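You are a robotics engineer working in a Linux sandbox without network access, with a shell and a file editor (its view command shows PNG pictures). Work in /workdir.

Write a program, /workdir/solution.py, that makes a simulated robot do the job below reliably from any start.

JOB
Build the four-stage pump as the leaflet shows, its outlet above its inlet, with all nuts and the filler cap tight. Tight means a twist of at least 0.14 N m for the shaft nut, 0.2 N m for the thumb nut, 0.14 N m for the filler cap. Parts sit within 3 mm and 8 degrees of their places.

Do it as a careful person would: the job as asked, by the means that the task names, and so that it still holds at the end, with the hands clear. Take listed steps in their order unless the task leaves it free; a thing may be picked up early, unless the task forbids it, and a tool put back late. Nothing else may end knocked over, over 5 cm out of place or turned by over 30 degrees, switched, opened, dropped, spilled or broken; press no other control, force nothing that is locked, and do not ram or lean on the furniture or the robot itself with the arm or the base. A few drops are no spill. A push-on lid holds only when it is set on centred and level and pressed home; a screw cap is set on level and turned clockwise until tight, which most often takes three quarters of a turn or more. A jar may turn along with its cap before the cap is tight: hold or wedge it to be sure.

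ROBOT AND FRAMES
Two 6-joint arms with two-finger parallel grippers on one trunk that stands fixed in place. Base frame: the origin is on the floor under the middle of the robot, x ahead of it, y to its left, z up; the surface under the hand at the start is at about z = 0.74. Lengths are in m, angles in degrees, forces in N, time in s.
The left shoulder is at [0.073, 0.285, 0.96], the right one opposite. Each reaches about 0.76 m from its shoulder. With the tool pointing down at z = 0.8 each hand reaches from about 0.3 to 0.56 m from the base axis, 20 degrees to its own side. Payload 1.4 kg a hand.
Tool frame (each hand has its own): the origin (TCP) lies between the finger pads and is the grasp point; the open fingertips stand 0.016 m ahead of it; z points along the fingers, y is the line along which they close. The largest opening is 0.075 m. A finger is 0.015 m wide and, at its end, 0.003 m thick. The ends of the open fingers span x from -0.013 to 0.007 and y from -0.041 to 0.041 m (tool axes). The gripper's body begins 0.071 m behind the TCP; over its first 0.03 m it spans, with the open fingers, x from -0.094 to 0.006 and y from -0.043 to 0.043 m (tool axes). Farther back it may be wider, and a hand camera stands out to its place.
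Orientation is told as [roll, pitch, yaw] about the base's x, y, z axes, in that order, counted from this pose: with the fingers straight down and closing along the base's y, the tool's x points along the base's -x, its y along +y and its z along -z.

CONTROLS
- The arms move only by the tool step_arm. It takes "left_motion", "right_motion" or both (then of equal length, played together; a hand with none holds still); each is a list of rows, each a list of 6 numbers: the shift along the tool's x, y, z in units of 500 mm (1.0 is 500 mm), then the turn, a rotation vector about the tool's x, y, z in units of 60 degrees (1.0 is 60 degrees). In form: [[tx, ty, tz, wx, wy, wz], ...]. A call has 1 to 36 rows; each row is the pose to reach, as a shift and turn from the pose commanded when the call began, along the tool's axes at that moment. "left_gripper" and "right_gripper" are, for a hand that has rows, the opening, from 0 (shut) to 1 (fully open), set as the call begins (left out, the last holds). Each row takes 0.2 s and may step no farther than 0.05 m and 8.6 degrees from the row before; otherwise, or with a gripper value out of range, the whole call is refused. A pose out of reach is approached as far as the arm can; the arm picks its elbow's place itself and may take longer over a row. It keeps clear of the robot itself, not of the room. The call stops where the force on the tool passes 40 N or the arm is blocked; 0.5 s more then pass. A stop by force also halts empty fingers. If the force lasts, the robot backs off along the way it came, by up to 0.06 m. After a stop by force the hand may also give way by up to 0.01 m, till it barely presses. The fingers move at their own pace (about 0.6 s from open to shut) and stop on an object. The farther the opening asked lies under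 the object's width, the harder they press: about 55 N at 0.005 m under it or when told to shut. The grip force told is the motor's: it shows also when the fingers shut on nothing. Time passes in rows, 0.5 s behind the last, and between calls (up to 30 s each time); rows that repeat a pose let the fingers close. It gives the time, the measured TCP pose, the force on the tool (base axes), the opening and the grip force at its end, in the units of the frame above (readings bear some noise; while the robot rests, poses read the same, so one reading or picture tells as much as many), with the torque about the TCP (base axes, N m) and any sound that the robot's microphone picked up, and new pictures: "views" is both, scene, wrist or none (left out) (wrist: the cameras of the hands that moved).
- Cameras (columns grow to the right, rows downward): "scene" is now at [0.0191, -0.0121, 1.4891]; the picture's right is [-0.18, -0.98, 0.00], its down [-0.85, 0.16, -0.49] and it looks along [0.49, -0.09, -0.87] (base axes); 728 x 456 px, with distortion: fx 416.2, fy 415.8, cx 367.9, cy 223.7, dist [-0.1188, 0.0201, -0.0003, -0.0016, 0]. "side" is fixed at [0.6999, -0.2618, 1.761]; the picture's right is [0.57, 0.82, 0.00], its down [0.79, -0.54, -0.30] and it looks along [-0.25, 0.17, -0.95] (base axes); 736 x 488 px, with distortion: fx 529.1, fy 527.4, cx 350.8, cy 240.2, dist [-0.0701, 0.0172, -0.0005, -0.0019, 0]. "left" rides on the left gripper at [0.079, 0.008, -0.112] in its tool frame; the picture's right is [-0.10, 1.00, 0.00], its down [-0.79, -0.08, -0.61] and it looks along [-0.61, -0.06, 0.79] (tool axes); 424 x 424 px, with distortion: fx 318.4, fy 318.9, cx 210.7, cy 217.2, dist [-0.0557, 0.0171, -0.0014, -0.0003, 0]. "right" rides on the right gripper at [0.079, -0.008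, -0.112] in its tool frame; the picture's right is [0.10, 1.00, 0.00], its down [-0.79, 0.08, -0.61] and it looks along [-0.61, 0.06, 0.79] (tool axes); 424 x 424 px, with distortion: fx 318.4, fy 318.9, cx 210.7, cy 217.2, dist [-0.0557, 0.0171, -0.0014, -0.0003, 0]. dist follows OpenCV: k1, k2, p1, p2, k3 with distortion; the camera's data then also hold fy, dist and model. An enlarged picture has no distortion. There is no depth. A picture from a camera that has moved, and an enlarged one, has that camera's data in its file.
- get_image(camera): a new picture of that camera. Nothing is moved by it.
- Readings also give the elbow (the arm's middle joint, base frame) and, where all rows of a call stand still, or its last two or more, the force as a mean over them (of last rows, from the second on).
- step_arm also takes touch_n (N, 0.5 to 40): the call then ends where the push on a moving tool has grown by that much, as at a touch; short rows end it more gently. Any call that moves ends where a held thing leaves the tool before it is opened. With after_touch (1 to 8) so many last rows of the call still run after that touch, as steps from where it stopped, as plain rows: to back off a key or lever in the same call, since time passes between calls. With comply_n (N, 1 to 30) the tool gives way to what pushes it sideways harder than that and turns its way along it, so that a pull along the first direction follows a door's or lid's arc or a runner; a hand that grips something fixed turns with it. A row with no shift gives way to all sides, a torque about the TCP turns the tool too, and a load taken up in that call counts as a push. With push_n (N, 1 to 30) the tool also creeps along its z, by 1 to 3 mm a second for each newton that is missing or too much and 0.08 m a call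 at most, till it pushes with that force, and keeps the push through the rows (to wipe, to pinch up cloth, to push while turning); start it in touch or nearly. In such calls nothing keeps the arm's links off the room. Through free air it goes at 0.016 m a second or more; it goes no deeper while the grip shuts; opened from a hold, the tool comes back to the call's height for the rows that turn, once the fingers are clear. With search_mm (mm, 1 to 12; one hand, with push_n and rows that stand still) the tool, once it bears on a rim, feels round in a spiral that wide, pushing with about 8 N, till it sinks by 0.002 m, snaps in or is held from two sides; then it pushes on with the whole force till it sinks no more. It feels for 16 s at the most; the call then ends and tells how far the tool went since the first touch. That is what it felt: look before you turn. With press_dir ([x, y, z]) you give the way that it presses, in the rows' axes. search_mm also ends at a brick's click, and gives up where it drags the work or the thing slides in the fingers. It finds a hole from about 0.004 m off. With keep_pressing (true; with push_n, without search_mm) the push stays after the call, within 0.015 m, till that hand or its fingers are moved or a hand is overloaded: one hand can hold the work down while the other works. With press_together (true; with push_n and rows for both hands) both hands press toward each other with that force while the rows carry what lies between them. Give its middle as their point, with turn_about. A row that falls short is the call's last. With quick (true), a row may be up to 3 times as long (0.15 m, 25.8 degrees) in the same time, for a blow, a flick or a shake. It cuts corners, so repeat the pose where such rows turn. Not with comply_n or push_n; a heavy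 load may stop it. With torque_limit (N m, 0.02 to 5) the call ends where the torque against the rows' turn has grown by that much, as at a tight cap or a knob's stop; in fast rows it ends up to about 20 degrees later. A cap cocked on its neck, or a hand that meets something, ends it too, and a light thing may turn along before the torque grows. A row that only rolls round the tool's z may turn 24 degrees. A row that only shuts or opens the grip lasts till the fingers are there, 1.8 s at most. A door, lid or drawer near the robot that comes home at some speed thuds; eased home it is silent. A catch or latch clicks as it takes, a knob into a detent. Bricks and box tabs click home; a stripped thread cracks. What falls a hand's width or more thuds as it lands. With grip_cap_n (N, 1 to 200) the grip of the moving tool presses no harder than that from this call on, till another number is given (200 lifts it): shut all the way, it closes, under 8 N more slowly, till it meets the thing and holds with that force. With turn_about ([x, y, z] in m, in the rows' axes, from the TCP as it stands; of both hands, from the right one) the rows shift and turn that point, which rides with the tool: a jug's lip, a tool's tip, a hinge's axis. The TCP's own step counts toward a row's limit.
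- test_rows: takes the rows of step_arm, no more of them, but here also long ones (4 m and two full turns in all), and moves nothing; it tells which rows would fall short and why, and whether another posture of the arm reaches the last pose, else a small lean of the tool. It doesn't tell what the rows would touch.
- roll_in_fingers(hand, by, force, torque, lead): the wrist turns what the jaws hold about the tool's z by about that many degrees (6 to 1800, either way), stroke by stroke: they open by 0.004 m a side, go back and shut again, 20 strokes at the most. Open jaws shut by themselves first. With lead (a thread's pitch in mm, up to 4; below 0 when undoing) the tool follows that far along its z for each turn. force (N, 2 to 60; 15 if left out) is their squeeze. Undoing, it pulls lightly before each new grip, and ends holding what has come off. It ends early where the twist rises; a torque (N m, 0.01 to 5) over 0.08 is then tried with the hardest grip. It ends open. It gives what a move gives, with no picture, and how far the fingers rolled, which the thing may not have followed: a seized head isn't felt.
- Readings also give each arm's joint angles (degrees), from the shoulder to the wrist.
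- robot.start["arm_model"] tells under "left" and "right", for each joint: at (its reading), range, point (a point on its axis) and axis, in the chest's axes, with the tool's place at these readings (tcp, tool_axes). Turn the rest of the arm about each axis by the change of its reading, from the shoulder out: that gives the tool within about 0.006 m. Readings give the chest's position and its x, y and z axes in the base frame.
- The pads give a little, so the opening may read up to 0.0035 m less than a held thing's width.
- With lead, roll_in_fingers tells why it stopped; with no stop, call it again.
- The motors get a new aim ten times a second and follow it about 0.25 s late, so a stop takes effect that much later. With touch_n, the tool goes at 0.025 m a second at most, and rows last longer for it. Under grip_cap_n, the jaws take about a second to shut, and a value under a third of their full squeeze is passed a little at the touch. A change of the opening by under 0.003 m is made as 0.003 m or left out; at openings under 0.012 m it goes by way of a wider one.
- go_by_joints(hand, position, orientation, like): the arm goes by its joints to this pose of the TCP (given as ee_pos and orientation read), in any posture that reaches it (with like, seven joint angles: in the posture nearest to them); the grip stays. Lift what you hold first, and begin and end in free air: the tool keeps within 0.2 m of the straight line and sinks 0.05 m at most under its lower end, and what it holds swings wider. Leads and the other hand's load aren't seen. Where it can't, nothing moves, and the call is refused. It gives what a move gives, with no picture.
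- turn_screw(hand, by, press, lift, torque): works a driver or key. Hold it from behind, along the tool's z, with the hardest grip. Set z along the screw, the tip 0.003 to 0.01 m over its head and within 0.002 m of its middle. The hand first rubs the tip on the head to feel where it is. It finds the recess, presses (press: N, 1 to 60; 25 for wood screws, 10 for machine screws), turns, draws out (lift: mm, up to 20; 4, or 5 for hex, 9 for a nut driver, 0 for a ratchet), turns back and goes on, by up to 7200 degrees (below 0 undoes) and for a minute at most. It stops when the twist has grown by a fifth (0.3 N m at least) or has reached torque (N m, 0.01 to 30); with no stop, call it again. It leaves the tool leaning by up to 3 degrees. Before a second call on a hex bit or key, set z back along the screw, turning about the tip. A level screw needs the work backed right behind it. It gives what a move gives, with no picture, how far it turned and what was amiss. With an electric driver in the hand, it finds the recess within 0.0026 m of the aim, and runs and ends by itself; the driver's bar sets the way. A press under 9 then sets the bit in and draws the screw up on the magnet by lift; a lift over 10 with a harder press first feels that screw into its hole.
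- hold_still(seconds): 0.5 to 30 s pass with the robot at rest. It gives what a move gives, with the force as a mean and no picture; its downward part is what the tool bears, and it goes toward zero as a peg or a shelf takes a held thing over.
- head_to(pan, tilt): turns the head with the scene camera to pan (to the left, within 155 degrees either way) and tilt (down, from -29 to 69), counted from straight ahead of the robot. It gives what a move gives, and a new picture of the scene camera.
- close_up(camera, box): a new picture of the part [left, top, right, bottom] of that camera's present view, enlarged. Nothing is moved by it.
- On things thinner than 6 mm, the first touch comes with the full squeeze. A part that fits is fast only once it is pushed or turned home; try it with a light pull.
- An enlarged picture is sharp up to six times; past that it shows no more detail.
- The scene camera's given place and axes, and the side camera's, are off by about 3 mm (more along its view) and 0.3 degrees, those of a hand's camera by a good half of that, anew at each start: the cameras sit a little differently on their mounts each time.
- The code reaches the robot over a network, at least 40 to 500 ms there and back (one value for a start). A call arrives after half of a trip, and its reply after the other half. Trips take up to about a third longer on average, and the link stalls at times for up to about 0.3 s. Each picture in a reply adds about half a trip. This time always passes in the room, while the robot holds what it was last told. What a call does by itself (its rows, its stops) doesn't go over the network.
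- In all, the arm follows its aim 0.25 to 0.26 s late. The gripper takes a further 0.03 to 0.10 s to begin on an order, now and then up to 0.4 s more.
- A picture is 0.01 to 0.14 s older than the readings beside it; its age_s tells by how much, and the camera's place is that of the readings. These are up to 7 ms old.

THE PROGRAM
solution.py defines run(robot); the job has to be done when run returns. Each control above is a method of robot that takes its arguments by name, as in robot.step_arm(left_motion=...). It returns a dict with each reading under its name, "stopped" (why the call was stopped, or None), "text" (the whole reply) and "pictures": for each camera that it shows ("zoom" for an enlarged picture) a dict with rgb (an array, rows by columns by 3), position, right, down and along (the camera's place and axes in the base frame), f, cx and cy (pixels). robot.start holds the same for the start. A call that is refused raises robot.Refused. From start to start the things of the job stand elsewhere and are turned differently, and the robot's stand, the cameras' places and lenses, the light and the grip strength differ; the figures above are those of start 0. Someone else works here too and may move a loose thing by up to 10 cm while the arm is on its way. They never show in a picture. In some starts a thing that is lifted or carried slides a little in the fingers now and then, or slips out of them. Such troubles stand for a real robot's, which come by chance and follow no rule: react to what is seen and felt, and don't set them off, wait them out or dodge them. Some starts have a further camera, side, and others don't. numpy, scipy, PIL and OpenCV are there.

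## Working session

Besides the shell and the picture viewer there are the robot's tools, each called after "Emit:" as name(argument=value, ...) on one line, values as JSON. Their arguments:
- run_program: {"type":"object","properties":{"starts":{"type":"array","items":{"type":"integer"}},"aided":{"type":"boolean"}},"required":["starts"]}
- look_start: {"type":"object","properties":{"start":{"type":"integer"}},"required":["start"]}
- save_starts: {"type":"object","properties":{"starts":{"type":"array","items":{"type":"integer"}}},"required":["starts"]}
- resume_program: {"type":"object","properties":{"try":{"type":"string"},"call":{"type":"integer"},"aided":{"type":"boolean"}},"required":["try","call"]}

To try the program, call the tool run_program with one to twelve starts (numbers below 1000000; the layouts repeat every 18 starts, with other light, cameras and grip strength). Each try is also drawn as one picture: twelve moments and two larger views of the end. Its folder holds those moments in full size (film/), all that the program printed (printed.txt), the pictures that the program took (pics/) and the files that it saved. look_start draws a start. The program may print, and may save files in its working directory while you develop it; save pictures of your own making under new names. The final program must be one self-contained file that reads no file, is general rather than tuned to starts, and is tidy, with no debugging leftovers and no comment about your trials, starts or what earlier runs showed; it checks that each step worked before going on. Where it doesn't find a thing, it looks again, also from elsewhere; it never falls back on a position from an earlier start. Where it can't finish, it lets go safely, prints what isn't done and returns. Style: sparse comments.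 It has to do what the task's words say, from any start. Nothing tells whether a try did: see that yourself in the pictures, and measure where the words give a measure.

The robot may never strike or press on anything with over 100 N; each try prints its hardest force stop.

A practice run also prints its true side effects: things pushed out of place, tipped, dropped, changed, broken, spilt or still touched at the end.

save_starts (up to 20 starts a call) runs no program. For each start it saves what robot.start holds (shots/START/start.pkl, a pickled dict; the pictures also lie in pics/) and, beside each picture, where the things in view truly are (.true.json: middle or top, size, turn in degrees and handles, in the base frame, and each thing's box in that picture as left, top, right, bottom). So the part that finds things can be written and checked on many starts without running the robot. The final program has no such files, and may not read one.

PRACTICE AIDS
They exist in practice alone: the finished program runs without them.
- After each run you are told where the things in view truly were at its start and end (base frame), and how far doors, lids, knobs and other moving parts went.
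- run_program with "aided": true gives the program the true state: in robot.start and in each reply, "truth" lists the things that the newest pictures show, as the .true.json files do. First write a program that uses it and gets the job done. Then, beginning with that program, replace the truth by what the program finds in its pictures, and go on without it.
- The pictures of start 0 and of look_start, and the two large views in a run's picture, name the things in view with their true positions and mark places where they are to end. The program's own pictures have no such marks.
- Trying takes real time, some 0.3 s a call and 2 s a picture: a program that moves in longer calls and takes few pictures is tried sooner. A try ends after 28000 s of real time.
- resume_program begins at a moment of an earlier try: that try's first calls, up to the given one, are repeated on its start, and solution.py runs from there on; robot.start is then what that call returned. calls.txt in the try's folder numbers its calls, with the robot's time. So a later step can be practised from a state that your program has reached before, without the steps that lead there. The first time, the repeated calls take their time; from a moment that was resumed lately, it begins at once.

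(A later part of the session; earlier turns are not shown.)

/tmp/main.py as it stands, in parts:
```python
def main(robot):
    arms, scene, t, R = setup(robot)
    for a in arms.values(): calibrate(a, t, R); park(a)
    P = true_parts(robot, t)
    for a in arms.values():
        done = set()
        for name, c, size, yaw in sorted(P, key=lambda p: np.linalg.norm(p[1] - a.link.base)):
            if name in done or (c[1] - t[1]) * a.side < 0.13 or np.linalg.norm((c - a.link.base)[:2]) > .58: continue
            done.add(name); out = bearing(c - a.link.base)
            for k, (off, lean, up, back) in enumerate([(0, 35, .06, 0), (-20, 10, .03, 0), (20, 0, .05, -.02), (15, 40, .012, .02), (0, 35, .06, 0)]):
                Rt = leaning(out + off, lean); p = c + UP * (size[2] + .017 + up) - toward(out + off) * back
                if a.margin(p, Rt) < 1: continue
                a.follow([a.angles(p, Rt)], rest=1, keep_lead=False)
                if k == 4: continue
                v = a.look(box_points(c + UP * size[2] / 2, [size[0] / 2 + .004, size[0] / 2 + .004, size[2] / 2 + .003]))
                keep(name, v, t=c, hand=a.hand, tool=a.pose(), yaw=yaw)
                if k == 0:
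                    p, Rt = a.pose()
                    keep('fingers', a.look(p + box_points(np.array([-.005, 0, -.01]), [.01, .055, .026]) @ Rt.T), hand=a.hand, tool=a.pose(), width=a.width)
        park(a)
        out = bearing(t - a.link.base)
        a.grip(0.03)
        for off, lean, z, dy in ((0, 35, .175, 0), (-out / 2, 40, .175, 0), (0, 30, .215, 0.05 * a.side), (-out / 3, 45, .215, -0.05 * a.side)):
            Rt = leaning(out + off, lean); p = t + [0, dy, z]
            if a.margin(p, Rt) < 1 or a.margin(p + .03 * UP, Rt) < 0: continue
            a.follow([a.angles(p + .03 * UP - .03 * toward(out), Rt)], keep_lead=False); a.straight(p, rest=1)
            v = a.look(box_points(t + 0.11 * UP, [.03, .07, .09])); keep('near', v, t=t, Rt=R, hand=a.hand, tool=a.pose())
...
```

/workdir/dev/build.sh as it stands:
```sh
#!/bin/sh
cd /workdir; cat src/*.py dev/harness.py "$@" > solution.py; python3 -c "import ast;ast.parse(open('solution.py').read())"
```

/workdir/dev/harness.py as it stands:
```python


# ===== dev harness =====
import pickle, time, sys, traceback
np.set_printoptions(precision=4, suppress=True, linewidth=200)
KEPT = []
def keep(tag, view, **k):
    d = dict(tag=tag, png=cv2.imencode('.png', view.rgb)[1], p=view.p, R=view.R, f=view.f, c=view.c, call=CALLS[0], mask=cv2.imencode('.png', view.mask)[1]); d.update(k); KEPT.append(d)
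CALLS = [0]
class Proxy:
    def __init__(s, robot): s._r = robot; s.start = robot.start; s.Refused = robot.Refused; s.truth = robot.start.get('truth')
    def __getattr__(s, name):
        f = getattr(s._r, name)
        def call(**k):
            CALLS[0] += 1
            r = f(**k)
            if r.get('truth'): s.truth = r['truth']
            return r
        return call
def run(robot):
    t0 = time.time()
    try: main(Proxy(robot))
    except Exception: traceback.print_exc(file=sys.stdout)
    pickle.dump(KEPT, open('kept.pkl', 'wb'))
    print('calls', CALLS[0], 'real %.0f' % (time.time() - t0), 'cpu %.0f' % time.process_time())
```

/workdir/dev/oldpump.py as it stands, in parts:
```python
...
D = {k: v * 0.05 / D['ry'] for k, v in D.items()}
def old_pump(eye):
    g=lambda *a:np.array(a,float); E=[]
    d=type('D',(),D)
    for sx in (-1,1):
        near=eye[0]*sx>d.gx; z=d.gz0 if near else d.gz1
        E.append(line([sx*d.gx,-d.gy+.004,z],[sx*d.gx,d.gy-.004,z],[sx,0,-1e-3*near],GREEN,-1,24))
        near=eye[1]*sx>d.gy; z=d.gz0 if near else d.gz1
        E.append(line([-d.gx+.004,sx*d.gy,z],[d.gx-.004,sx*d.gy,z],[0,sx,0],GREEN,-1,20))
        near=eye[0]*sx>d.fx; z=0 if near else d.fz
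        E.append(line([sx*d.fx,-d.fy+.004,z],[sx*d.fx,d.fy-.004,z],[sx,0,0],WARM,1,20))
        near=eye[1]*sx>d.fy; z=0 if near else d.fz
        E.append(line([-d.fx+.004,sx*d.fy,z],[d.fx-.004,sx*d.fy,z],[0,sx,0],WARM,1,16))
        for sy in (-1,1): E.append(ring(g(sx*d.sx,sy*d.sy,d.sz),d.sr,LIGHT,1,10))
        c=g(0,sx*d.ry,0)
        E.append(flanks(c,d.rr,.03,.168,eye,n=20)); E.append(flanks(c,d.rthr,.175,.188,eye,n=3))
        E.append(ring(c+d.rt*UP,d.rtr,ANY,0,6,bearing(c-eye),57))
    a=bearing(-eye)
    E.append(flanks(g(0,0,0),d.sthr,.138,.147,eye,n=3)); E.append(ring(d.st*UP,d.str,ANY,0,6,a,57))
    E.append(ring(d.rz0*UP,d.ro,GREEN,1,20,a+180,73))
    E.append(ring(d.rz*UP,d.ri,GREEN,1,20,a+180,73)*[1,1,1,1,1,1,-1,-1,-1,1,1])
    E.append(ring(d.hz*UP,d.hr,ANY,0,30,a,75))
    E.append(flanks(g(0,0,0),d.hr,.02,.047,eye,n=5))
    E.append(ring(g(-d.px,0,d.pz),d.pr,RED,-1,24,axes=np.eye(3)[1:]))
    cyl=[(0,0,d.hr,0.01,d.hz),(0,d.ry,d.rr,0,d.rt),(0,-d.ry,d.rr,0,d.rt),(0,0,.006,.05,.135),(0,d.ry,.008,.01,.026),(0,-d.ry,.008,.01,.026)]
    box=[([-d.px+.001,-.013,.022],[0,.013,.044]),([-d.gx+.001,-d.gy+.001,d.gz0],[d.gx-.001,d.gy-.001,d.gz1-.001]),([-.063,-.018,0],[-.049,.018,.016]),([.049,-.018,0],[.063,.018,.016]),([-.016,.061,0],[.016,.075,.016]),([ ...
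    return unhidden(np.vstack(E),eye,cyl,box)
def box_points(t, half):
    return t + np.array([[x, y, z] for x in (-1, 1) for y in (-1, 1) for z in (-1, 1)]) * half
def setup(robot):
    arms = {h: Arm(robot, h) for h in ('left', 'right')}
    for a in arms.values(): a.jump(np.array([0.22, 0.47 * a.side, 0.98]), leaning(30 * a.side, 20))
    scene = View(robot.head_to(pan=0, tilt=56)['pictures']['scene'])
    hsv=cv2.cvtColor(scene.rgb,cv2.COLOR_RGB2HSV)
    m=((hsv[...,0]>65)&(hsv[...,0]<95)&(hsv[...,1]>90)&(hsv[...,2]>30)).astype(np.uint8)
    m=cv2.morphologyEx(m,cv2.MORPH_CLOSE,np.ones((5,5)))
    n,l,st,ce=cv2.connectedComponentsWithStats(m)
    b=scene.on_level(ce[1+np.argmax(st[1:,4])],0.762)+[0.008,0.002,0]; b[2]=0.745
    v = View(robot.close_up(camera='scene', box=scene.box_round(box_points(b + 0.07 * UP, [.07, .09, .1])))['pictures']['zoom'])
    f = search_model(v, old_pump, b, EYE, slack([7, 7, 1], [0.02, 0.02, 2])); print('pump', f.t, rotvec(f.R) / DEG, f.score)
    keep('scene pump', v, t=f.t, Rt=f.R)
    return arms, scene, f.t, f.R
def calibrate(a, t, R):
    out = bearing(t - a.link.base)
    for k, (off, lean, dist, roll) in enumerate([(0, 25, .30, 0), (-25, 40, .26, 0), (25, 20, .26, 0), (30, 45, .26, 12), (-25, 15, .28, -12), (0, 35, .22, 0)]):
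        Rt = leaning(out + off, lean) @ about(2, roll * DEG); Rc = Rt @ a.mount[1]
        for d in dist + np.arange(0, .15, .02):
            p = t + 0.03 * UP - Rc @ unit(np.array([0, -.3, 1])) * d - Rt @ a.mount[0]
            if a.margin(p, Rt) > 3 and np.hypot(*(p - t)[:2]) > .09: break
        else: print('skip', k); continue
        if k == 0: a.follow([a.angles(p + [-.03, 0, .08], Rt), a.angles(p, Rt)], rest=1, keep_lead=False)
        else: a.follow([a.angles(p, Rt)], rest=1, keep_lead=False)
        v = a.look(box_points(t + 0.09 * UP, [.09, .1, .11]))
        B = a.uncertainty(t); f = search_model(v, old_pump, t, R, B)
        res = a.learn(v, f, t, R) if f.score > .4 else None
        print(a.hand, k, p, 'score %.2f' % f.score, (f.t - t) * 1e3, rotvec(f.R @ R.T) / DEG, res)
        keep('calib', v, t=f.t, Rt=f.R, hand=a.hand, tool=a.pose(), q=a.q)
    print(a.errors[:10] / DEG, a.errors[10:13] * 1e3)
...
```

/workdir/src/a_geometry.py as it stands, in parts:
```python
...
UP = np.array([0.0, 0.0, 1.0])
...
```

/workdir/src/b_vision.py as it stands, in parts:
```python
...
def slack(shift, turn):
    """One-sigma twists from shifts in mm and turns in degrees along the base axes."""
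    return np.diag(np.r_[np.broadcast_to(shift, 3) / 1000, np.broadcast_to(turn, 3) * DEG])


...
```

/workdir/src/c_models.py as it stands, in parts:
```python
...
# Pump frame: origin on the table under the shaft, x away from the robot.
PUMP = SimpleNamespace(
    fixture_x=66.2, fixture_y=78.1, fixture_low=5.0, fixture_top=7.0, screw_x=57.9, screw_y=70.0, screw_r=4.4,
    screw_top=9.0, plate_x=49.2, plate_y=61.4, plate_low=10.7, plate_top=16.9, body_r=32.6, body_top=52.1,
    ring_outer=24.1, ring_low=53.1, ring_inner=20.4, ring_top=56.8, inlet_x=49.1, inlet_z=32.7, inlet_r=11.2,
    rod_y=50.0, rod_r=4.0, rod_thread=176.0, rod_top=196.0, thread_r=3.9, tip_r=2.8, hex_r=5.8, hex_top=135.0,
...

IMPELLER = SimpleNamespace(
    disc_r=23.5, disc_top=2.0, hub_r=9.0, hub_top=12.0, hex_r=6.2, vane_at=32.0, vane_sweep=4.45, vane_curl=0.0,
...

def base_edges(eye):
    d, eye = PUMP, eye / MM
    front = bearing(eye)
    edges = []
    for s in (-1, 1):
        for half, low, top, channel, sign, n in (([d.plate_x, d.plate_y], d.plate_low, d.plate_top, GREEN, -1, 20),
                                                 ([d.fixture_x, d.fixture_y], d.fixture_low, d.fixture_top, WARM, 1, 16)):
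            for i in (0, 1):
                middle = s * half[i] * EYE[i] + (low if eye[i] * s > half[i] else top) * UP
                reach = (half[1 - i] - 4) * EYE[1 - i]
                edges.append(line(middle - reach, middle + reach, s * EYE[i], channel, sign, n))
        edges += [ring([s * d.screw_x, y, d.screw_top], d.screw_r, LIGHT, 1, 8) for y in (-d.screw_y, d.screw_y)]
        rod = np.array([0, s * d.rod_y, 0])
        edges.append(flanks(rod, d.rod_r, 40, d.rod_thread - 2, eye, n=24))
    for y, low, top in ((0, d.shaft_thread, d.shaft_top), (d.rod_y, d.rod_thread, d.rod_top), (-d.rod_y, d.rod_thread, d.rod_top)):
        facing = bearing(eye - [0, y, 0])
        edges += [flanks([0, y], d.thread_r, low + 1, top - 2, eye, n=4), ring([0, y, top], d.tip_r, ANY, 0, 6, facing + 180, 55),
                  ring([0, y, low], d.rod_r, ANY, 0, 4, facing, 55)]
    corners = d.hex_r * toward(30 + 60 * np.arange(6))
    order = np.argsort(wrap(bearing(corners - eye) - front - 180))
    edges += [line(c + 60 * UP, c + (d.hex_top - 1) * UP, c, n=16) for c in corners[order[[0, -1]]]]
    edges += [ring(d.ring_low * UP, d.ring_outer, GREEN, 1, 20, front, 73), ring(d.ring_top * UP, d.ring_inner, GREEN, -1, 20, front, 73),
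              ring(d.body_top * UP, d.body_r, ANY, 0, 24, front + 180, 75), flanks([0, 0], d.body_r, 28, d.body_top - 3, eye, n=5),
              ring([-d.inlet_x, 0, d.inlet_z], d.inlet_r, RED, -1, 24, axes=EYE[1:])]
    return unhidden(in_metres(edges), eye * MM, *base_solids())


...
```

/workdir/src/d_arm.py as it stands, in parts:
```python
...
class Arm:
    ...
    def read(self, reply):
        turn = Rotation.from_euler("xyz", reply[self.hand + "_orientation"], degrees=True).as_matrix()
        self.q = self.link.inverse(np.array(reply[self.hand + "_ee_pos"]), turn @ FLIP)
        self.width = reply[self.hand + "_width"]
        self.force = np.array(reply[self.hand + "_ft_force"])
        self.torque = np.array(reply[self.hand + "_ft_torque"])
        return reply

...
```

View /tmp/m.png

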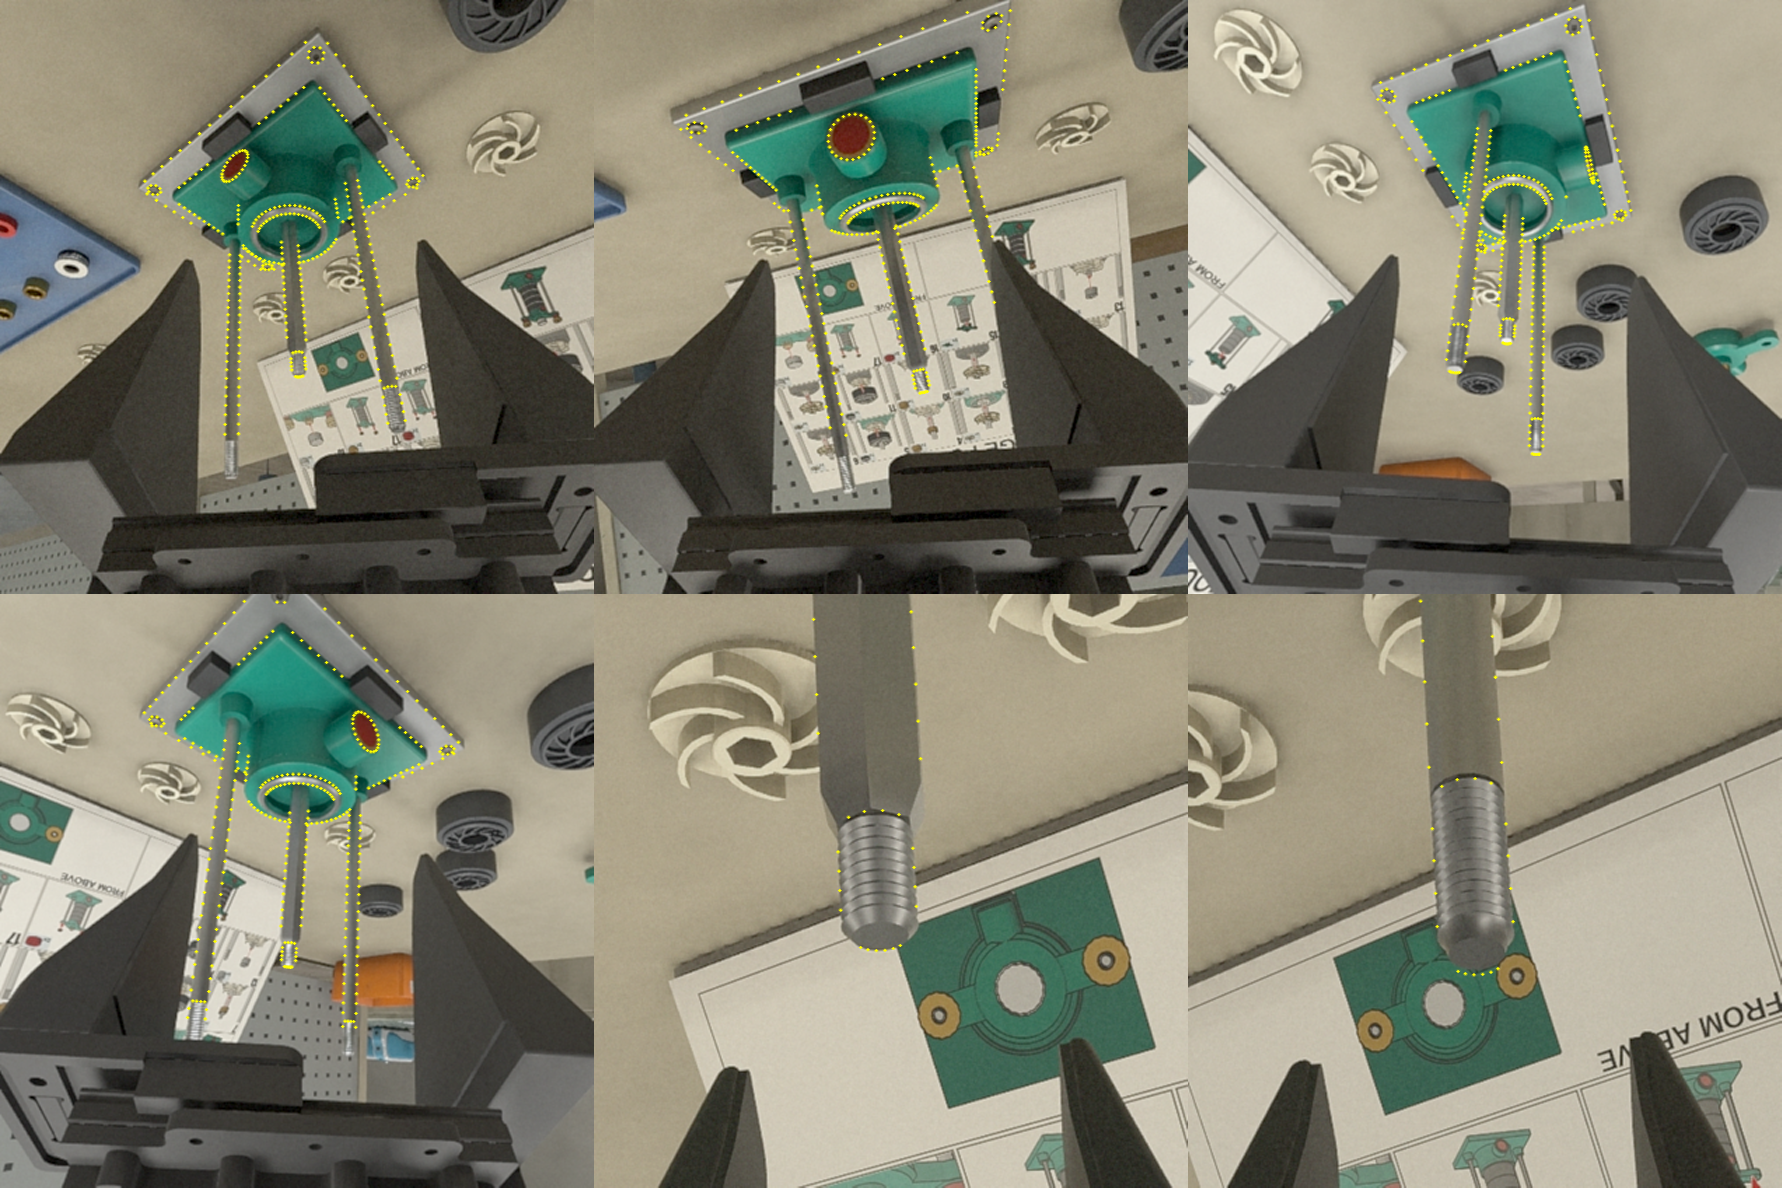

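```bash
cd /workdir; python3 - <<'EOF'
import re
s=open('src/c_models.py').read()
i=s.index('PUMP = SimpleNamespace('); j=s.index('IMPELLER = ')
s=s[:i]+'''PUMP = SimpleNamespace(
    fixture_x=66.15, fixture_y=78.07, fixture_low=7.36, fixture_top=7.01, screw_x=57.94, screw_y=70.04, screw_r=4.25, screw_top=8.83, plate_x=49.05, plate_y=61.38, plate_low=10.43, plate_top=16.90, body_r=32.78, body_top=52.05, ring_outer=24.43, ring_low=53.32, ring_inner=20.71, ring_top=56.57, inlet_x=49.33, inlet_z=33.02, inlet_r=10.91, rod_y=50.00, rod_r=3.76, rod_thread=177.71, rod_top=196.42, thread_r=3.73, tip_r=2.73, hex_r=5.72, hex_top=135.00, shaft_thread=141.84, shaft_top=153.60)

'''+s[j:]
open('src/c_models.py','w').write(s)
s=open('dev/oldpump.py').read()
s=s[s.index('def box_points'):].replace('old_pump','base_edges').replace('b[2]=0.745','b[2]=0.74').replace('slack([7, 7, 1]','slack([7, 7, .1]')
s=s.replace("t + 0.03 * UP - Rc","t + 0.04 * UP - Rc")
open('dev/common.py','w').write('\n'+s)
s=open('/tmp/main.py').read().replace('.175','.183').replace('.215','.223').replace('[(0, 35, .06, 0), (-20, 10, .03, 0), (20, 0, .05, -.02), (15, 40, .012, .02), (0, 35, .06, 0)]','[(0, 35, .03, 0.03), (-20, 10, .02, 0), (20, 30, .0, 0), (15, 45, .0, .01), (0, 35, .06, 0)]').replace('size[0] / 2 + .004, size[0] / 2 + .004','size[0] / 2 + .003, size[0] / 2 + .003').replace('box_points(np.array([-.005, 0, -.01]), [.01, .055, .026])','box_points(np.array([-.005, 0, -.0]), [.005, .047, .016])')
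open('/tmp/main.py','w').write(s)
EOF
rm dev/oldpump.py; dev/build.sh dev/common.py /tmp/main.py
```

```text
(no output)
```

Emit:
run_program(starts=[0,4,11,5,14], aided=true)

```text
start 0: the program ran to its end; ended at 175 s after 168 calls; force stops 0; side effects: none; picture: runs/010_start0/film.png
truly, at the start (base frame, m): shaft seal middle [0.38, -0.219, 0.749], turned -79.0 degrees; impeller middle [0.674, -0.286, 0.746], turned -144.0 degrees; shaft sleeve middle [0.39, -0.271, 0.75], turned -79.0 degrees; diffuser middle [0.345, -0.001, 0.754], turned -63.0 degrees; impeller middle [0.548, -0.261, 0.746], turned 38.0 degrees; shaft sleeve middle [0.401, -0.323, 0.75], turned -79.0 degrees; diffuser middle [0.521, 0.19, 0.754], turned 155.0 degrees; impeller middle [0.608, -0.175, 0.746], turned 96.0 degrees; shaft sleeve middle [0.411, -0.375, 0.75], turned -79.0 degrees; diffuser middle [0.513, 0.092, 0.754], turned -82.0 degrees; impeller middle [0.589, -0.388, 0.746], turned 178.0 degrees; diffuser middle [0.639, 0.125, 0.754], turned 162.0 degrees; outlet head middle [0.349, 0.17, 0.76], turned -122.0 degrees; rod collar middle [0.326, -0.23, 0.748], turned -79.0 degrees; rod collar middle [0.336, -0.282, 0.748], turned -79.0 degrees; shaft nut middle [0.422, -0.427, 0.751], turned -79.0 degrees
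truly, at the end (base frame, m): shaft seal middle [0.38, -0.219, 0.749], turned -79.0 degrees; impeller middle [0.674, -0.286, 0.746], turned -144.0 degrees; shaft sleeve middle [0.39, -0.271, 0.75], turned -79.0 degrees; diffuser middle [0.345, -0.001, 0.754], turned -63.0 degrees; impeller middle [0.548, -0.261, 0.746], turned 38.0 degrees; shaft sleeve middle [0.401, -0.323, 0.75], turned -79.0 degrees; diffuser middle [0.521, 0.19, 0.754], turned 155.0 degrees; impeller middle [0.608, -0.175, 0.746], turned 96.0 degrees; shaft sleeve middle [0.411, -0.375, 0.75], turned -79.0 degrees; diffuser middle [0.513, 0.092, 0.754], turned -82.0 degrees; impeller middle [0.589, -0.388, 0.746], turned 178.0 degrees; diffuser middle [0.639, 0.125, 0.754], turned 162.0 degrees; outlet head middle [0.349, 0.17, 0.76], turned -122.0 degrees; rod collar middle [0.326, -0.23, 0.748], turned -79.0 degrees; rod collar middle [0.337, -0.282, 0.748], turned -79.0 degrees; shaft nut middle [0.422, -0.427, 0.751], turned -79.0 degrees
pump [ 0.4941 -0.0515  0.74  ] [ 0.0037 -0.0024 -0.1242] 0.6815733891591274
left 0 [0.4204 0.0127 0.9197] score 0.78 [ 5.6242  3.8416 -3.072 ] [ 2.0468 -0.9877 -1.115 ] 0.06349780864223636
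left 1 [0.4541 0.0353 0.8703] score 0.72 [-1.3083 -2.4218  0.9603] [-0.2391  0.1367 -0.1216] 0.24581826186180822
left 2 [ 0.3998 -0.0237  0.9428] score 0.77 [ 0.0561 -0.7075  1.5971] [-0.053  -0.2383 -0.1001] 0.7830250348525231
left 3 [ 0.3936 -0.0304  0.8621] score 0.72 [-0.4526 -2.2706  2.427 ] [-0.3538 -0.1903  0.0206] 1.0743873140727997
left 4 [0.4484 0.0325 0.9669] score 0.75 [-1.0628 -0.3068  0.1642] [-0.0279 -0.0462 -0.1017] 1.1309104600941218
left 5 [0.4151 0.016  0.8894] score 0.74 [-0.3496 -0.9267 -0.0478] [ 0.0144 -0.0712 -0.0258] 1.687168712727295
[ 0.4219 -0.0496  0.1335 -1.0107 -2.2936  1.6104  0.3012 -0.4205 -1.0119 -0.1403] [-1.615   5.1827  1.2803]
right 0 [ 0.4126 -0.1017  0.9197] score 0.73 [ 2.3259 -1.6838  1.6614] [-1.4304 -1.2907  1.1756] 0.046314511020408594
right 1 [ 0.4009 -0.061   0.8708] score 0.75 [-1.3187  2.6409  2.0647] [ 0.2266 -0.2849 -0.0013] 0.6705542020930038
right 2 [ 0.4417 -0.1324  0.9426] score 0.73 [-0.999   1.2217  0.435 ] [0.2047 0.0891 0.0361] 0.7215913437477217
right 3 [ 0.4422 -0.1385  0.8622] score 0.66 [-0.8927  1.7176 -0.1665] [0.0622 0.1591 0.0178] 1.1811375800423198
right 4 [ 0.4039 -0.0722  0.967 ] score 0.75 [0.1254 0.0275 0.7038] [-0.0607 -0.0367  0.1211] 1.1756876786592667
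right 5 [ 0.4068 -0.1042  0.8898] score 0.72 [ 0.6644 -0.1903 -0.1223] [ 0.0257  0.0174 -0.038 ] 1.0178679479201065
[-0.6498 -0.1492 -0.107   0.3022  2.1303 -1.2437  0.1259 -0.1077 -0.725   0.1594] [ 1.7584 -3.2336 -3.0455]
calls 168 real 74 cpu 3

start 4: the program ran to its end; ended at 181 s after 156 calls; force stops 0; side effects: none; picture: runs/010_start4/film.png
truly, at the start (base frame, m): shaft seal middle [0.478, -0.044, 0.749], turned -88.0 degrees; impeller middle [0.335, 0.171, 0.746], turned 124.0 degrees; shaft sleeve middle [0.479, -0.097, 0.75], turned -88.0 degrees; diffuser middle [0.548, 0.411, 0.754], turned 89.0 degrees; impeller middle [0.287, -0.248, 0.746], turned -170.0 degrees; shaft sleeve middle [0.481, -0.15, 0.75], turned -88.0 degrees; diffuser middle [0.318, 0.332, 0.754], turned 67.0 degrees; impeller middle [0.6, 0.188, 0.746], turned 98.0 degrees; shaft sleeve middle [0.482, -0.203, 0.75], turned -88.0 degrees; diffuser middle [0.345, 0.052, 0.754], turned -33.0 degrees; impeller middle [0.617, 0.044, 0.746], turned 179.0 degrees; diffuser middle [0.672, 0.359, 0.754], turned -111.0 degrees; outlet head middle [0.45, 0.286, 0.76], turned -23.0 degrees; rod collar middle [0.423, -0.046, 0.748], turned -88.0 degrees; rod collar middle [0.424, -0.099, 0.748], turned -88.0 degrees; shaft nut middle [0.484, -0.256, 0.751], turned -88.0 degrees
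truly, at the end (base frame, m): shaft seal middle [0.478, -0.044, 0.749], turned -88.0 degrees; impeller middle [0.335, 0.171, 0.746], turned 124.0 degrees; shaft sleeve middle [0.479, -0.097, 0.75], turned -88.0 degrees; diffuser middle [0.548, 0.411, 0.754], turned 89.0 degrees; impeller middle [0.287, -0.248, 0.746], turned -170.0 degrees; shaft sleeve middle [0.481, -0.15, 0.75], turned -88.0 degrees; diffuser middle [0.318, 0.332, 0.754], turned 67.0 degrees; impeller middle [0.6, 0.188, 0.746], turned 98.0 degrees; shaft sleeve middle [0.482, -0.203, 0.75], turned -88.0 degrees; diffuser middle [0.345, 0.052, 0.754], turned -33.0 degrees; impeller middle [0.617, 0.044, 0.746], turned 179.0 degrees; diffuser middle [0.672, 0.359, 0.754], turned -111.0 degrees; outlet head middle [0.45, 0.286, 0.76], turned -23.0 degrees; rod collar middle [0.423, -0.046, 0.748], turned -88.0 degrees; rod collar middle [0.424, -0.099, 0.748], turned -88.0 degrees; shaft nut middle [0.484, -0.256, 0.751], turned -88.0 degrees
pump [0.4897 0.0961 0.74  ] [-0.0082 -0.0027  0.0967] 0.5960816885850672
left 0 [0.4025 0.141  0.9198] score 0.78 [ 3.2897 -4.9023  0.0565] [-2.3955 -0.0936  0.8742] 0.07376489636883164
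left 1 [0.4298 0.1711 0.8702] score 0.73 [-0.5508 -0.5521  0.7323] [-0.0643 -0.212  -0.0784] 0.27816766722756836
left 2 [0.3911 0.1007 0.9429] score 0.76 [-0.5112 -2.0462  0.3939] [ 0.0115 -0.0425 -0.0377] 0.884337762483272
left 3 [0.3867 0.0927 0.862 ] score 0.76 [ 0.501  -2.1813  1.3611] [-0.1367 -0.1876 -0.039 ] 1.5783711162923342
left 4 [0.4251 0.167  0.967 ] score 0.75 [-1.1849 -0.4582  0.8149] [-0.0066  0.0252  0.0169] 2.042433001328003
left 5 [0.3965 0.143  0.8894] score 0.77 [-0.1777 -0.9581 -0.056 ] [-0.0047 -0.0327  0.0374] 2.3801353936617344
[-0.0416 -0.1621 -0.0854  1.2987  1.1669 -1.445   0.1933 -0.2685 -0.7044 -0.1842] [-0.1469 -6.4131  0.4405]
right 0 [0.4208 0.0296 0.9199] score 0.74 [ 9.7755 25.1652 13.6894] [ 2.7752 -3.4608  0.262 ] 0.10380972585930555
right 1 [0.4007 0.0669 0.8709] score 0.73 [-0.4146  1.5654  2.9572] [ 0.1264 -0.199  -0.0303] 0.9262044939667429
right 2 [0.4557 0.0059 0.9427] score 0.71 [-0.0469  1.4853  1.1403] [ 0.272  -0.0843  0.0453] 1.0200893644345534
right 3 [0.4577 0.0001 0.8625] score 0.69 [-0.6759  1.1518 -0.2404] [-0.0897 -0.0402  0.0638] 0.8950121142339401
skip 4
right 5 [0.4157 0.0259 0.8899] score 0.71 [-0.8562  1.0786 -0.5163] [-0.0847 -0.0633  0.0073] 2.18993493312721
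[-0.3648  0.034   0.1598  3.936   0.8222 -0.1679  0.1632 -0.338  -0.897  -0.0737] [12.673  -4.7172 -2.7759]
calls 156 real 74 cpu 3

start 11: the program ran to its end; ended at 205 s after 168 calls; force stops 0; side effects: none; picture: runs/010_start11/film.png
truly, at the start (base frame, m): shaft seal middle [0.372, -0.155, 0.749], turned -82.0 degrees; impeller middle [0.499, -0.178, 0.746], turned 47.0 degrees; shaft sleeve middle [0.379, -0.208, 0.75], turned -82.0 degrees; diffuser middle [0.467, 0.156, 0.754], turned -7.0 degrees; impeller middle [0.505, -0.286, 0.746], turned 95.0 degrees; shaft sleeve middle [0.387, -0.26, 0.75], turned -82.0 degrees; diffuser middle [0.361, 0.298, 0.754], turned 60.0 degrees; impeller middle [0.572, 0.135, 0.746], turned 63.0 degrees; shaft sleeve middle [0.394, -0.313, 0.75], turned -82.0 degrees; diffuser middle [0.518, 0.244, 0.754], turned -83.0 degrees; impeller middle [0.578, -0.173, 0.746], turned 99.0 degrees; diffuser middle [0.529, 0.356, 0.754], turned 144.0 degrees; outlet head middle [0.338, 0.07, 0.76], turned -134.0 degrees; rod collar middle [0.318, -0.162, 0.748], turned -82.0 degrees; rod collar middle [0.325, -0.215, 0.748], turned -82.0 degrees; shaft nut middle [0.401, -0.365, 0.751], turned -82.0 degrees
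truly, at the end (base frame, m): shaft seal middle [0.372, -0.155, 0.749], turned -82.0 degrees; impeller middle [0.499, -0.178, 0.746], turned 47.0 degrees; shaft sleeve middle [0.379, -0.208, 0.75], turned -82.0 degrees; diffuser middle [0.467, 0.156, 0.754], turned -7.0 degrees; impeller middle [0.505, -0.286, 0.746], turned 95.0 degrees; shaft sleeve middle [0.387, -0.26, 0.75], turned -82.0 degrees; diffuser middle [0.361, 0.298, 0.754], turned 60.0 degrees; impeller middle [0.572, 0.135, 0.746], turned 63.0 degrees; shaft sleeve middle [0.394, -0.313, 0.75], turned -82.0 degrees; diffuser middle [0.518, 0.244, 0.754], turned -83.0 degrees; impeller middle [0.578, -0.173, 0.746], turned 99.0 degrees; diffuser middle [0.529, 0.356, 0.754], turned 144.0 degrees; outlet head middle [0.338, 0.07, 0.76], turned -134.0 degrees; rod collar middle [0.318, -0.162, 0.748], turned -82.0 degrees; rod collar middle [0.325, -0.215, 0.748], turned -82.0 degrees; shaft nut middle [0.401, -0.365, 0.751], turned -82.0 degrees
pump [ 0.4886 -0.0009  0.74  ] [-0.0029  0.0005  0.3798] 0.6540334510051844
left 0 [0.4117 0.0557 0.9213] score 0.79 [ 5.0351 -9.587  10.2149] [-1.5937 -2.3935 -0.0707] 0.08657742737172354
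left 1 [0.4424 0.0808 0.8723] score 0.75 [ 0.2468  0.5023 -0.109 ] [-0.0894 -0.0507 -0.0888] 0.23708128499471134
left 2 [0.3948 0.0186 0.9442] score 0.78 [-0.9203 -1.9884  0.2315] [ 0.0722 -0.088  -0.0451] 0.862034079475232
left 3 [0.3881 0.0113 0.8641] score 0.74 [-0.105  -1.8017  1.5254] [-0.126  -0.1569  0.0147] 1.1933634444735794
left 4 [0.4379 0.0769 0.9681] score 0.77 [-0.2616  0.0226  0.2745] [-0.0889 -0.0219 -0.0125] 1.2441311789315528
left 5 [0.406  0.0588 0.8914] score 0.73 [-0.5855 -1.1149 -0.3546] [ 0.0506 -0.0616 -0.0279] 2.2138680688490395
[ 0.3902 -0.3688  0.1926  2.9577 -0.4524 -0.2128  0.0077 -0.2855 -0.6086 -0.046 ] [ 8.5    -2.721  -4.9263]
right 0 [ 0.411  -0.0589  0.9194] score 0.77 [ 5.3356 15.5759  8.6552] [ 1.8365 -1.9307  0.4857] 0.05436731282770551
right 1 [ 0.3956 -0.0189  0.8702] score 0.73 [0.8234 1.3055 1.2392] [-0.1835 -0.1598 -0.0002] 0.8529097142266867
right 2 [ 0.4431 -0.0871  0.9425] score 0.77 [-0.6525  0.7292  0.6363] [ 0.2303 -0.0809  0.0384] 0.5962906985689455
right 3 [ 0.444  -0.0929  0.8616] score 0.69 [-0.5417 -1.6209  1.373 ] [ 0.0086 -0.3134  0.0791] 0.8779727890661249
right 4 [ 0.3995 -0.0301  0.967 ] score 0.79 [-0.0859  1.1251 -0.0258] [0.0557 0.0087 0.0372] 1.4276446775367064
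right 5 [ 0.4055 -0.0619  0.8893] score 0.75 [ 0.5056 -0.1708 -0.4569] [ 0.0308  0.0161 -0.0627] 1.3047783675792035
[ 0.3213 -0.2234  0.1809  2.3697 -0.5122 -0.6085  0.1581 -0.2665 -0.7165 -0.0011] [ 8.0491 -4.1178 -2.6258]
calls 168 real 80 cpu 3

start 5: the program ran to its end; ended at 155 s after 124 calls; force stops 0; side effects: none; picture: runs/010_start5/film.png
truly, at the start (base frame, m): shaft seal middle [0.381, -0.015, 0.749], turned -85.0 degrees; impeller middle [0.641, 0.141, 0.746], turned 40.0 degrees; shaft sleeve middle [0.386, -0.067, 0.75], turned -85.0 degrees; diffuser middle [0.618, 0.544, 0.754], turned -167.0 degrees; impeller middle [0.564, 0.032, 0.746], turned 5.0 degrees; shaft sleeve middle [0.391, -0.12, 0.75], turned -85.0 degrees; diffuser middle [0.645, 0.43, 0.754], turned 76.0 degrees; impeller middle [0.637, 0.034, 0.746], turned 78.0 degrees; shaft sleeve middle [0.396, -0.173, 0.75], turned -85.0 degrees; diffuser middle [0.446, 0.311, 0.754], turned 5.0 degrees; impeller middle [0.611, -0.045, 0.746], turned 115.0 degrees; diffuser middle [0.394, 0.425, 0.754], turned -60.0 degrees; outlet head middle [0.331, 0.226, 0.76], turned 64.0 degrees; rod collar middle [0.326, -0.02, 0.748], turned -85.0 degrees; rod collar middle [0.331, -0.073, 0.748], turned -85.0 degrees; shaft nut middle [0.401, -0.226, 0.751], turned -85.0 degrees
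truly, at the end (base frame, m): shaft seal middle [0.381, -0.015, 0.749], turned -85.0 degrees; impeller middle [0.641, 0.141, 0.746], turned 40.0 degrees; shaft sleeve middle [0.386, -0.067, 0.75], turned -85.0 degrees; diffuser middle [0.618, 0.544, 0.754], turned -167.0 degrees; impeller middle [0.564, 0.032, 0.746], turned 5.0 degrees; shaft sleeve middle [0.391, -0.12, 0.75], turned -85.0 degrees; diffuser middle [0.645, 0.43, 0.754], turned 76.0 degrees; impeller middle [0.637, 0.034, 0.746], turned 78.0 degrees; shaft sleeve middle [0.396, -0.173, 0.75], turned -85.0 degrees; diffuser middle [0.446, 0.311, 0.754], turned 5.0 degrees; impeller middle [0.611, -0.045, 0.746], turned 115.0 degrees; diffuser middle [0.394, 0.425, 0.754], turned -60.0 degrees; outlet head middle [0.331, 0.226, 0.76], turned 64.0 degrees; rod collar middle [0.326, -0.02, 0.748], turned -85.0 degrees; rod collar middle [0.331, -0.073, 0.748], turned -85.0 degrees; shaft nut middle [0.401, -0.226, 0.751], turned -85.0 degrees
pump [0.4928 0.1465 0.74  ] [ 0.0051 -0.0027 -0.1507] 0.7493628803706166
left 0 [0.4035 0.1811 0.921 ] score 0.71 [-12.4538   8.5945  -7.8901] [-1.1521  2.7478  3.1924] 0.05353932935054997
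left 1 [0.4267 0.2133 0.872 ] score 0.71 [ 1.1011  0.4187 -1.0494] [-0.0431 -0.0683 -0.0179] 0.22662399441265518
left 2 [0.3967 0.1408 0.9439] score 0.76 [-0.7617 -1.5435  0.0403] [ 0.1363  0.1477 -0.1043] 0.54679518951493
left 3 [0.3925 0.132  0.8639] score 0.74 [-0.2909 -2.3493  1.0396] [-0.1926 -0.1555 -0.0027] 1.3970346421143265
left 4 [0.4232 0.2087 0.9678] score 0.75 [-1.2469 -0.2481  0.2821] [-0.0503  0.1067 -0.0041] 1.7089355722710127
left 5 [0.3972 0.1826 0.891 ] score 0.79 [-0.3476 -0.8654 -0.2646] [ 0.0187 -0.0322  0.0008] 1.9855858625822709
[-0.0906 -0.2488  0.1884 -2.1973  0.1077 -3.1792  0.0581 -0.1135 -0.603   0.1307] [-6.2378 -4.5997  1.6831]
right 0 [0.4266 0.0755 0.919 ] score 0.78 [-1.3223  2.5573  2.0236] [ 0.9625  0.7728 -2.4195] 0.05199322375460577
right 1 [0.4045 0.1122 0.8698] score 0.75 [-0.8214  2.5622  1.8382] [ 0.244  -0.3271 -0.043 ] 0.5672858314840014
skip 2
right 3 [0.4655 0.0481 0.8613] score 0.70 [-1.1669  1.9417  0.8194] [0.1788 0.3272 0.0073] 0.7573723468725904
skip 4
right 5 [0.4219 0.0716 0.8889] score 0.72 [-1.0361  1.0651 -0.6148] [-0.0282 -0.0661  0.0174] 1.898043173442178
[-0.4179 -0.092   0.2339 -0.069   0.6581  2.9305 -0.0275 -0.3    -0.6254 -0.0239] [-2.234   0.1675 -3.3112]
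calls 124 real 59 cpu 3

start 14: the program ran to its end; ended at 182 s after 168 calls; force stops 0; side effects: none; picture: runs/010_start14/film.png
truly, at the start (base frame, m): shaft seal middle [0.437, -0.165, 0.749], turned -84.0 degrees; impeller middle [0.404, -0.063, 0.746], turned 7.0 degrees; shaft sleeve middle [0.442, -0.218, 0.75], turned -84.0 degrees; diffuser middle [0.409, 0.282, 0.754], turned -31.0 degrees; impeller middle [0.743, -0.341, 0.746], turned 42.0 degrees; shaft sleeve middle [0.447, -0.27, 0.75], turned -84.0 degrees; diffuser middle [0.6, 0.28, 0.754], turned 115.0 degrees; impeller middle [0.566, -0.273, 0.746], turned 52.0 degrees; shaft sleeve middle [0.453, -0.323, 0.75], turned -84.0 degrees; diffuser middle [0.537, 0.175, 0.754], turned 7.0 degrees; impeller middle [0.723, -0.232, 0.746], turned -19.0 degrees; diffuser middle [0.731, 0.32, 0.754], turned 1.0 degrees; outlet head middle [0.376, 0.136, 0.76], turned -45.0 degrees; rod collar middle [0.382, -0.171, 0.748], turned -84.0 degrees; rod collar middle [0.387, -0.223, 0.748], turned -84.0 degrees; shaft nut middle [0.458, -0.376, 0.751], turned -84.0 degrees
truly, at the end (base frame, m): shaft seal middle [0.437, -0.165, 0.749], turned -84.0 degrees; impeller middle [0.404, -0.063, 0.746], turned 7.0 degrees; shaft sleeve middle [0.442, -0.218, 0.75], turned -84.0 degrees; diffuser middle [0.409, 0.282, 0.754], turned -31.0 degrees; impeller middle [0.743, -0.341, 0.746], turned 42.0 degrees; shaft sleeve middle [0.447, -0.27, 0.75], turned -84.0 degrees; diffuser middle [0.6, 0.28, 0.754], turned 115.0 degrees; impeller middle [0.566, -0.273, 0.746], turned 52.0 degrees; shaft sleeve middle [0.453, -0.323, 0.75], turned -84.0 degrees; diffuser middle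 [0.537, 0.175, 0.754], turned 7.0 degrees; impeller middle [0.723, -0.232, 0.746], turned -19.0 degrees; diffuser middle [0.731, 0.32, 0.754], turned 1.0 degrees; outlet head middle [0.376, 0.136, 0.76], turned -45.0 degrees; rod collar middle [0.382, -0.171, 0.748], turned -84.0 degrees; rod collar middle [0.387, -0.223, 0.748], turned -84.0 degrees; shaft nut middle [0.458, -0.376, 0.751], turned -84.0 degrees
pump [ 0.5382 -0.0026  0.74  ] [ 0.0031 -0.0004 -0.3675] 0.7699594629874474
left 0 [0.4577 0.0524 0.9199] score 0.76 [ 10.4879 -11.1144  11.1389] [-1.5848 -2.9543 -0.6353] 0.08137891989165355
left 1 [0.4884 0.0788 0.8705] score 0.71 [ 0.927  -0.6825  0.0475] [ 0.0356 -0.2505  0.0124] 0.28251237070153823
left 2 [0.4416 0.0139 0.9429] score 0.77 [-1.1789 -2.0496  0.539 ] [ 0.1092  0.0472 -0.083 ] 1.021103292365447
left 3 [0.4362 0.0066 0.8624] score 0.73 [ 0.1957 -1.8601  1.7453] [ 0.1333 -0.1473  0.0058] 1.5924116123411063
left 4 [0.4831 0.0751 0.967 ] score 0.73 [ 0.6941 -0.8679  1.2609] [-0.3285 -0.0413  0.0105] 1.9493136789040044
left 5 [0.452  0.0551 0.8896] score 0.71 [-0.3479 -1.0945  0.3321] [ 0.0573 -0.0484  0.0064] 2.332368284587927
[ 0.043  -0.1763  0.2054  3.1457 -0.3826  0.8717  0.1377 -0.4473 -0.7267  0.1076] [ 8.2534  2.411  -3.897 ]
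right 0 [ 0.4583 -0.0557  0.9201] score 0.74 [ 7.6792 11.7007 10.6534] [ 1.7844 -1.9311  0.4644] 0.04485606685091115
right 1 [ 0.4451 -0.0153  0.871 ] score 0.71 [-1.4825  2.7185  0.9086] [ 0.0709 -0.1075  0.0305] 0.8055912549060673
right 2 [ 0.4885 -0.0853  0.943 ] score 0.72 [-0.4332  2.8708  0.6991] [ 0.4     0.0219 -0.0021] 1.5339341942179618
right 3 [ 0.4892 -0.0915  0.8625] score 0.66 [-1.1494 -0.0191 -0.1993] [0.0237 0.184  0.0536] 1.755131451462685
right 4 [ 0.4486 -0.0264  0.9674] score 0.76 [-0.2713  1.2959  0.4152] [ 0.0679 -0.0522  0.0524] 2.3969164242149237
right 5 [ 0.4526 -0.0584  0.8901] score 0.71 [ 0.7298 -0.4318  0.0627] [ 0.0771  0.0415 -0.0172] 2.178562686666207
[-0.2944 -0.2328  0.283   2.1584 -0.2268 -0.0294  0.06   -0.1628 -0.5203  0.1914] [ 3.3025 -0.3274 -4.9193]
calls 168 real 75 cpu 3
```

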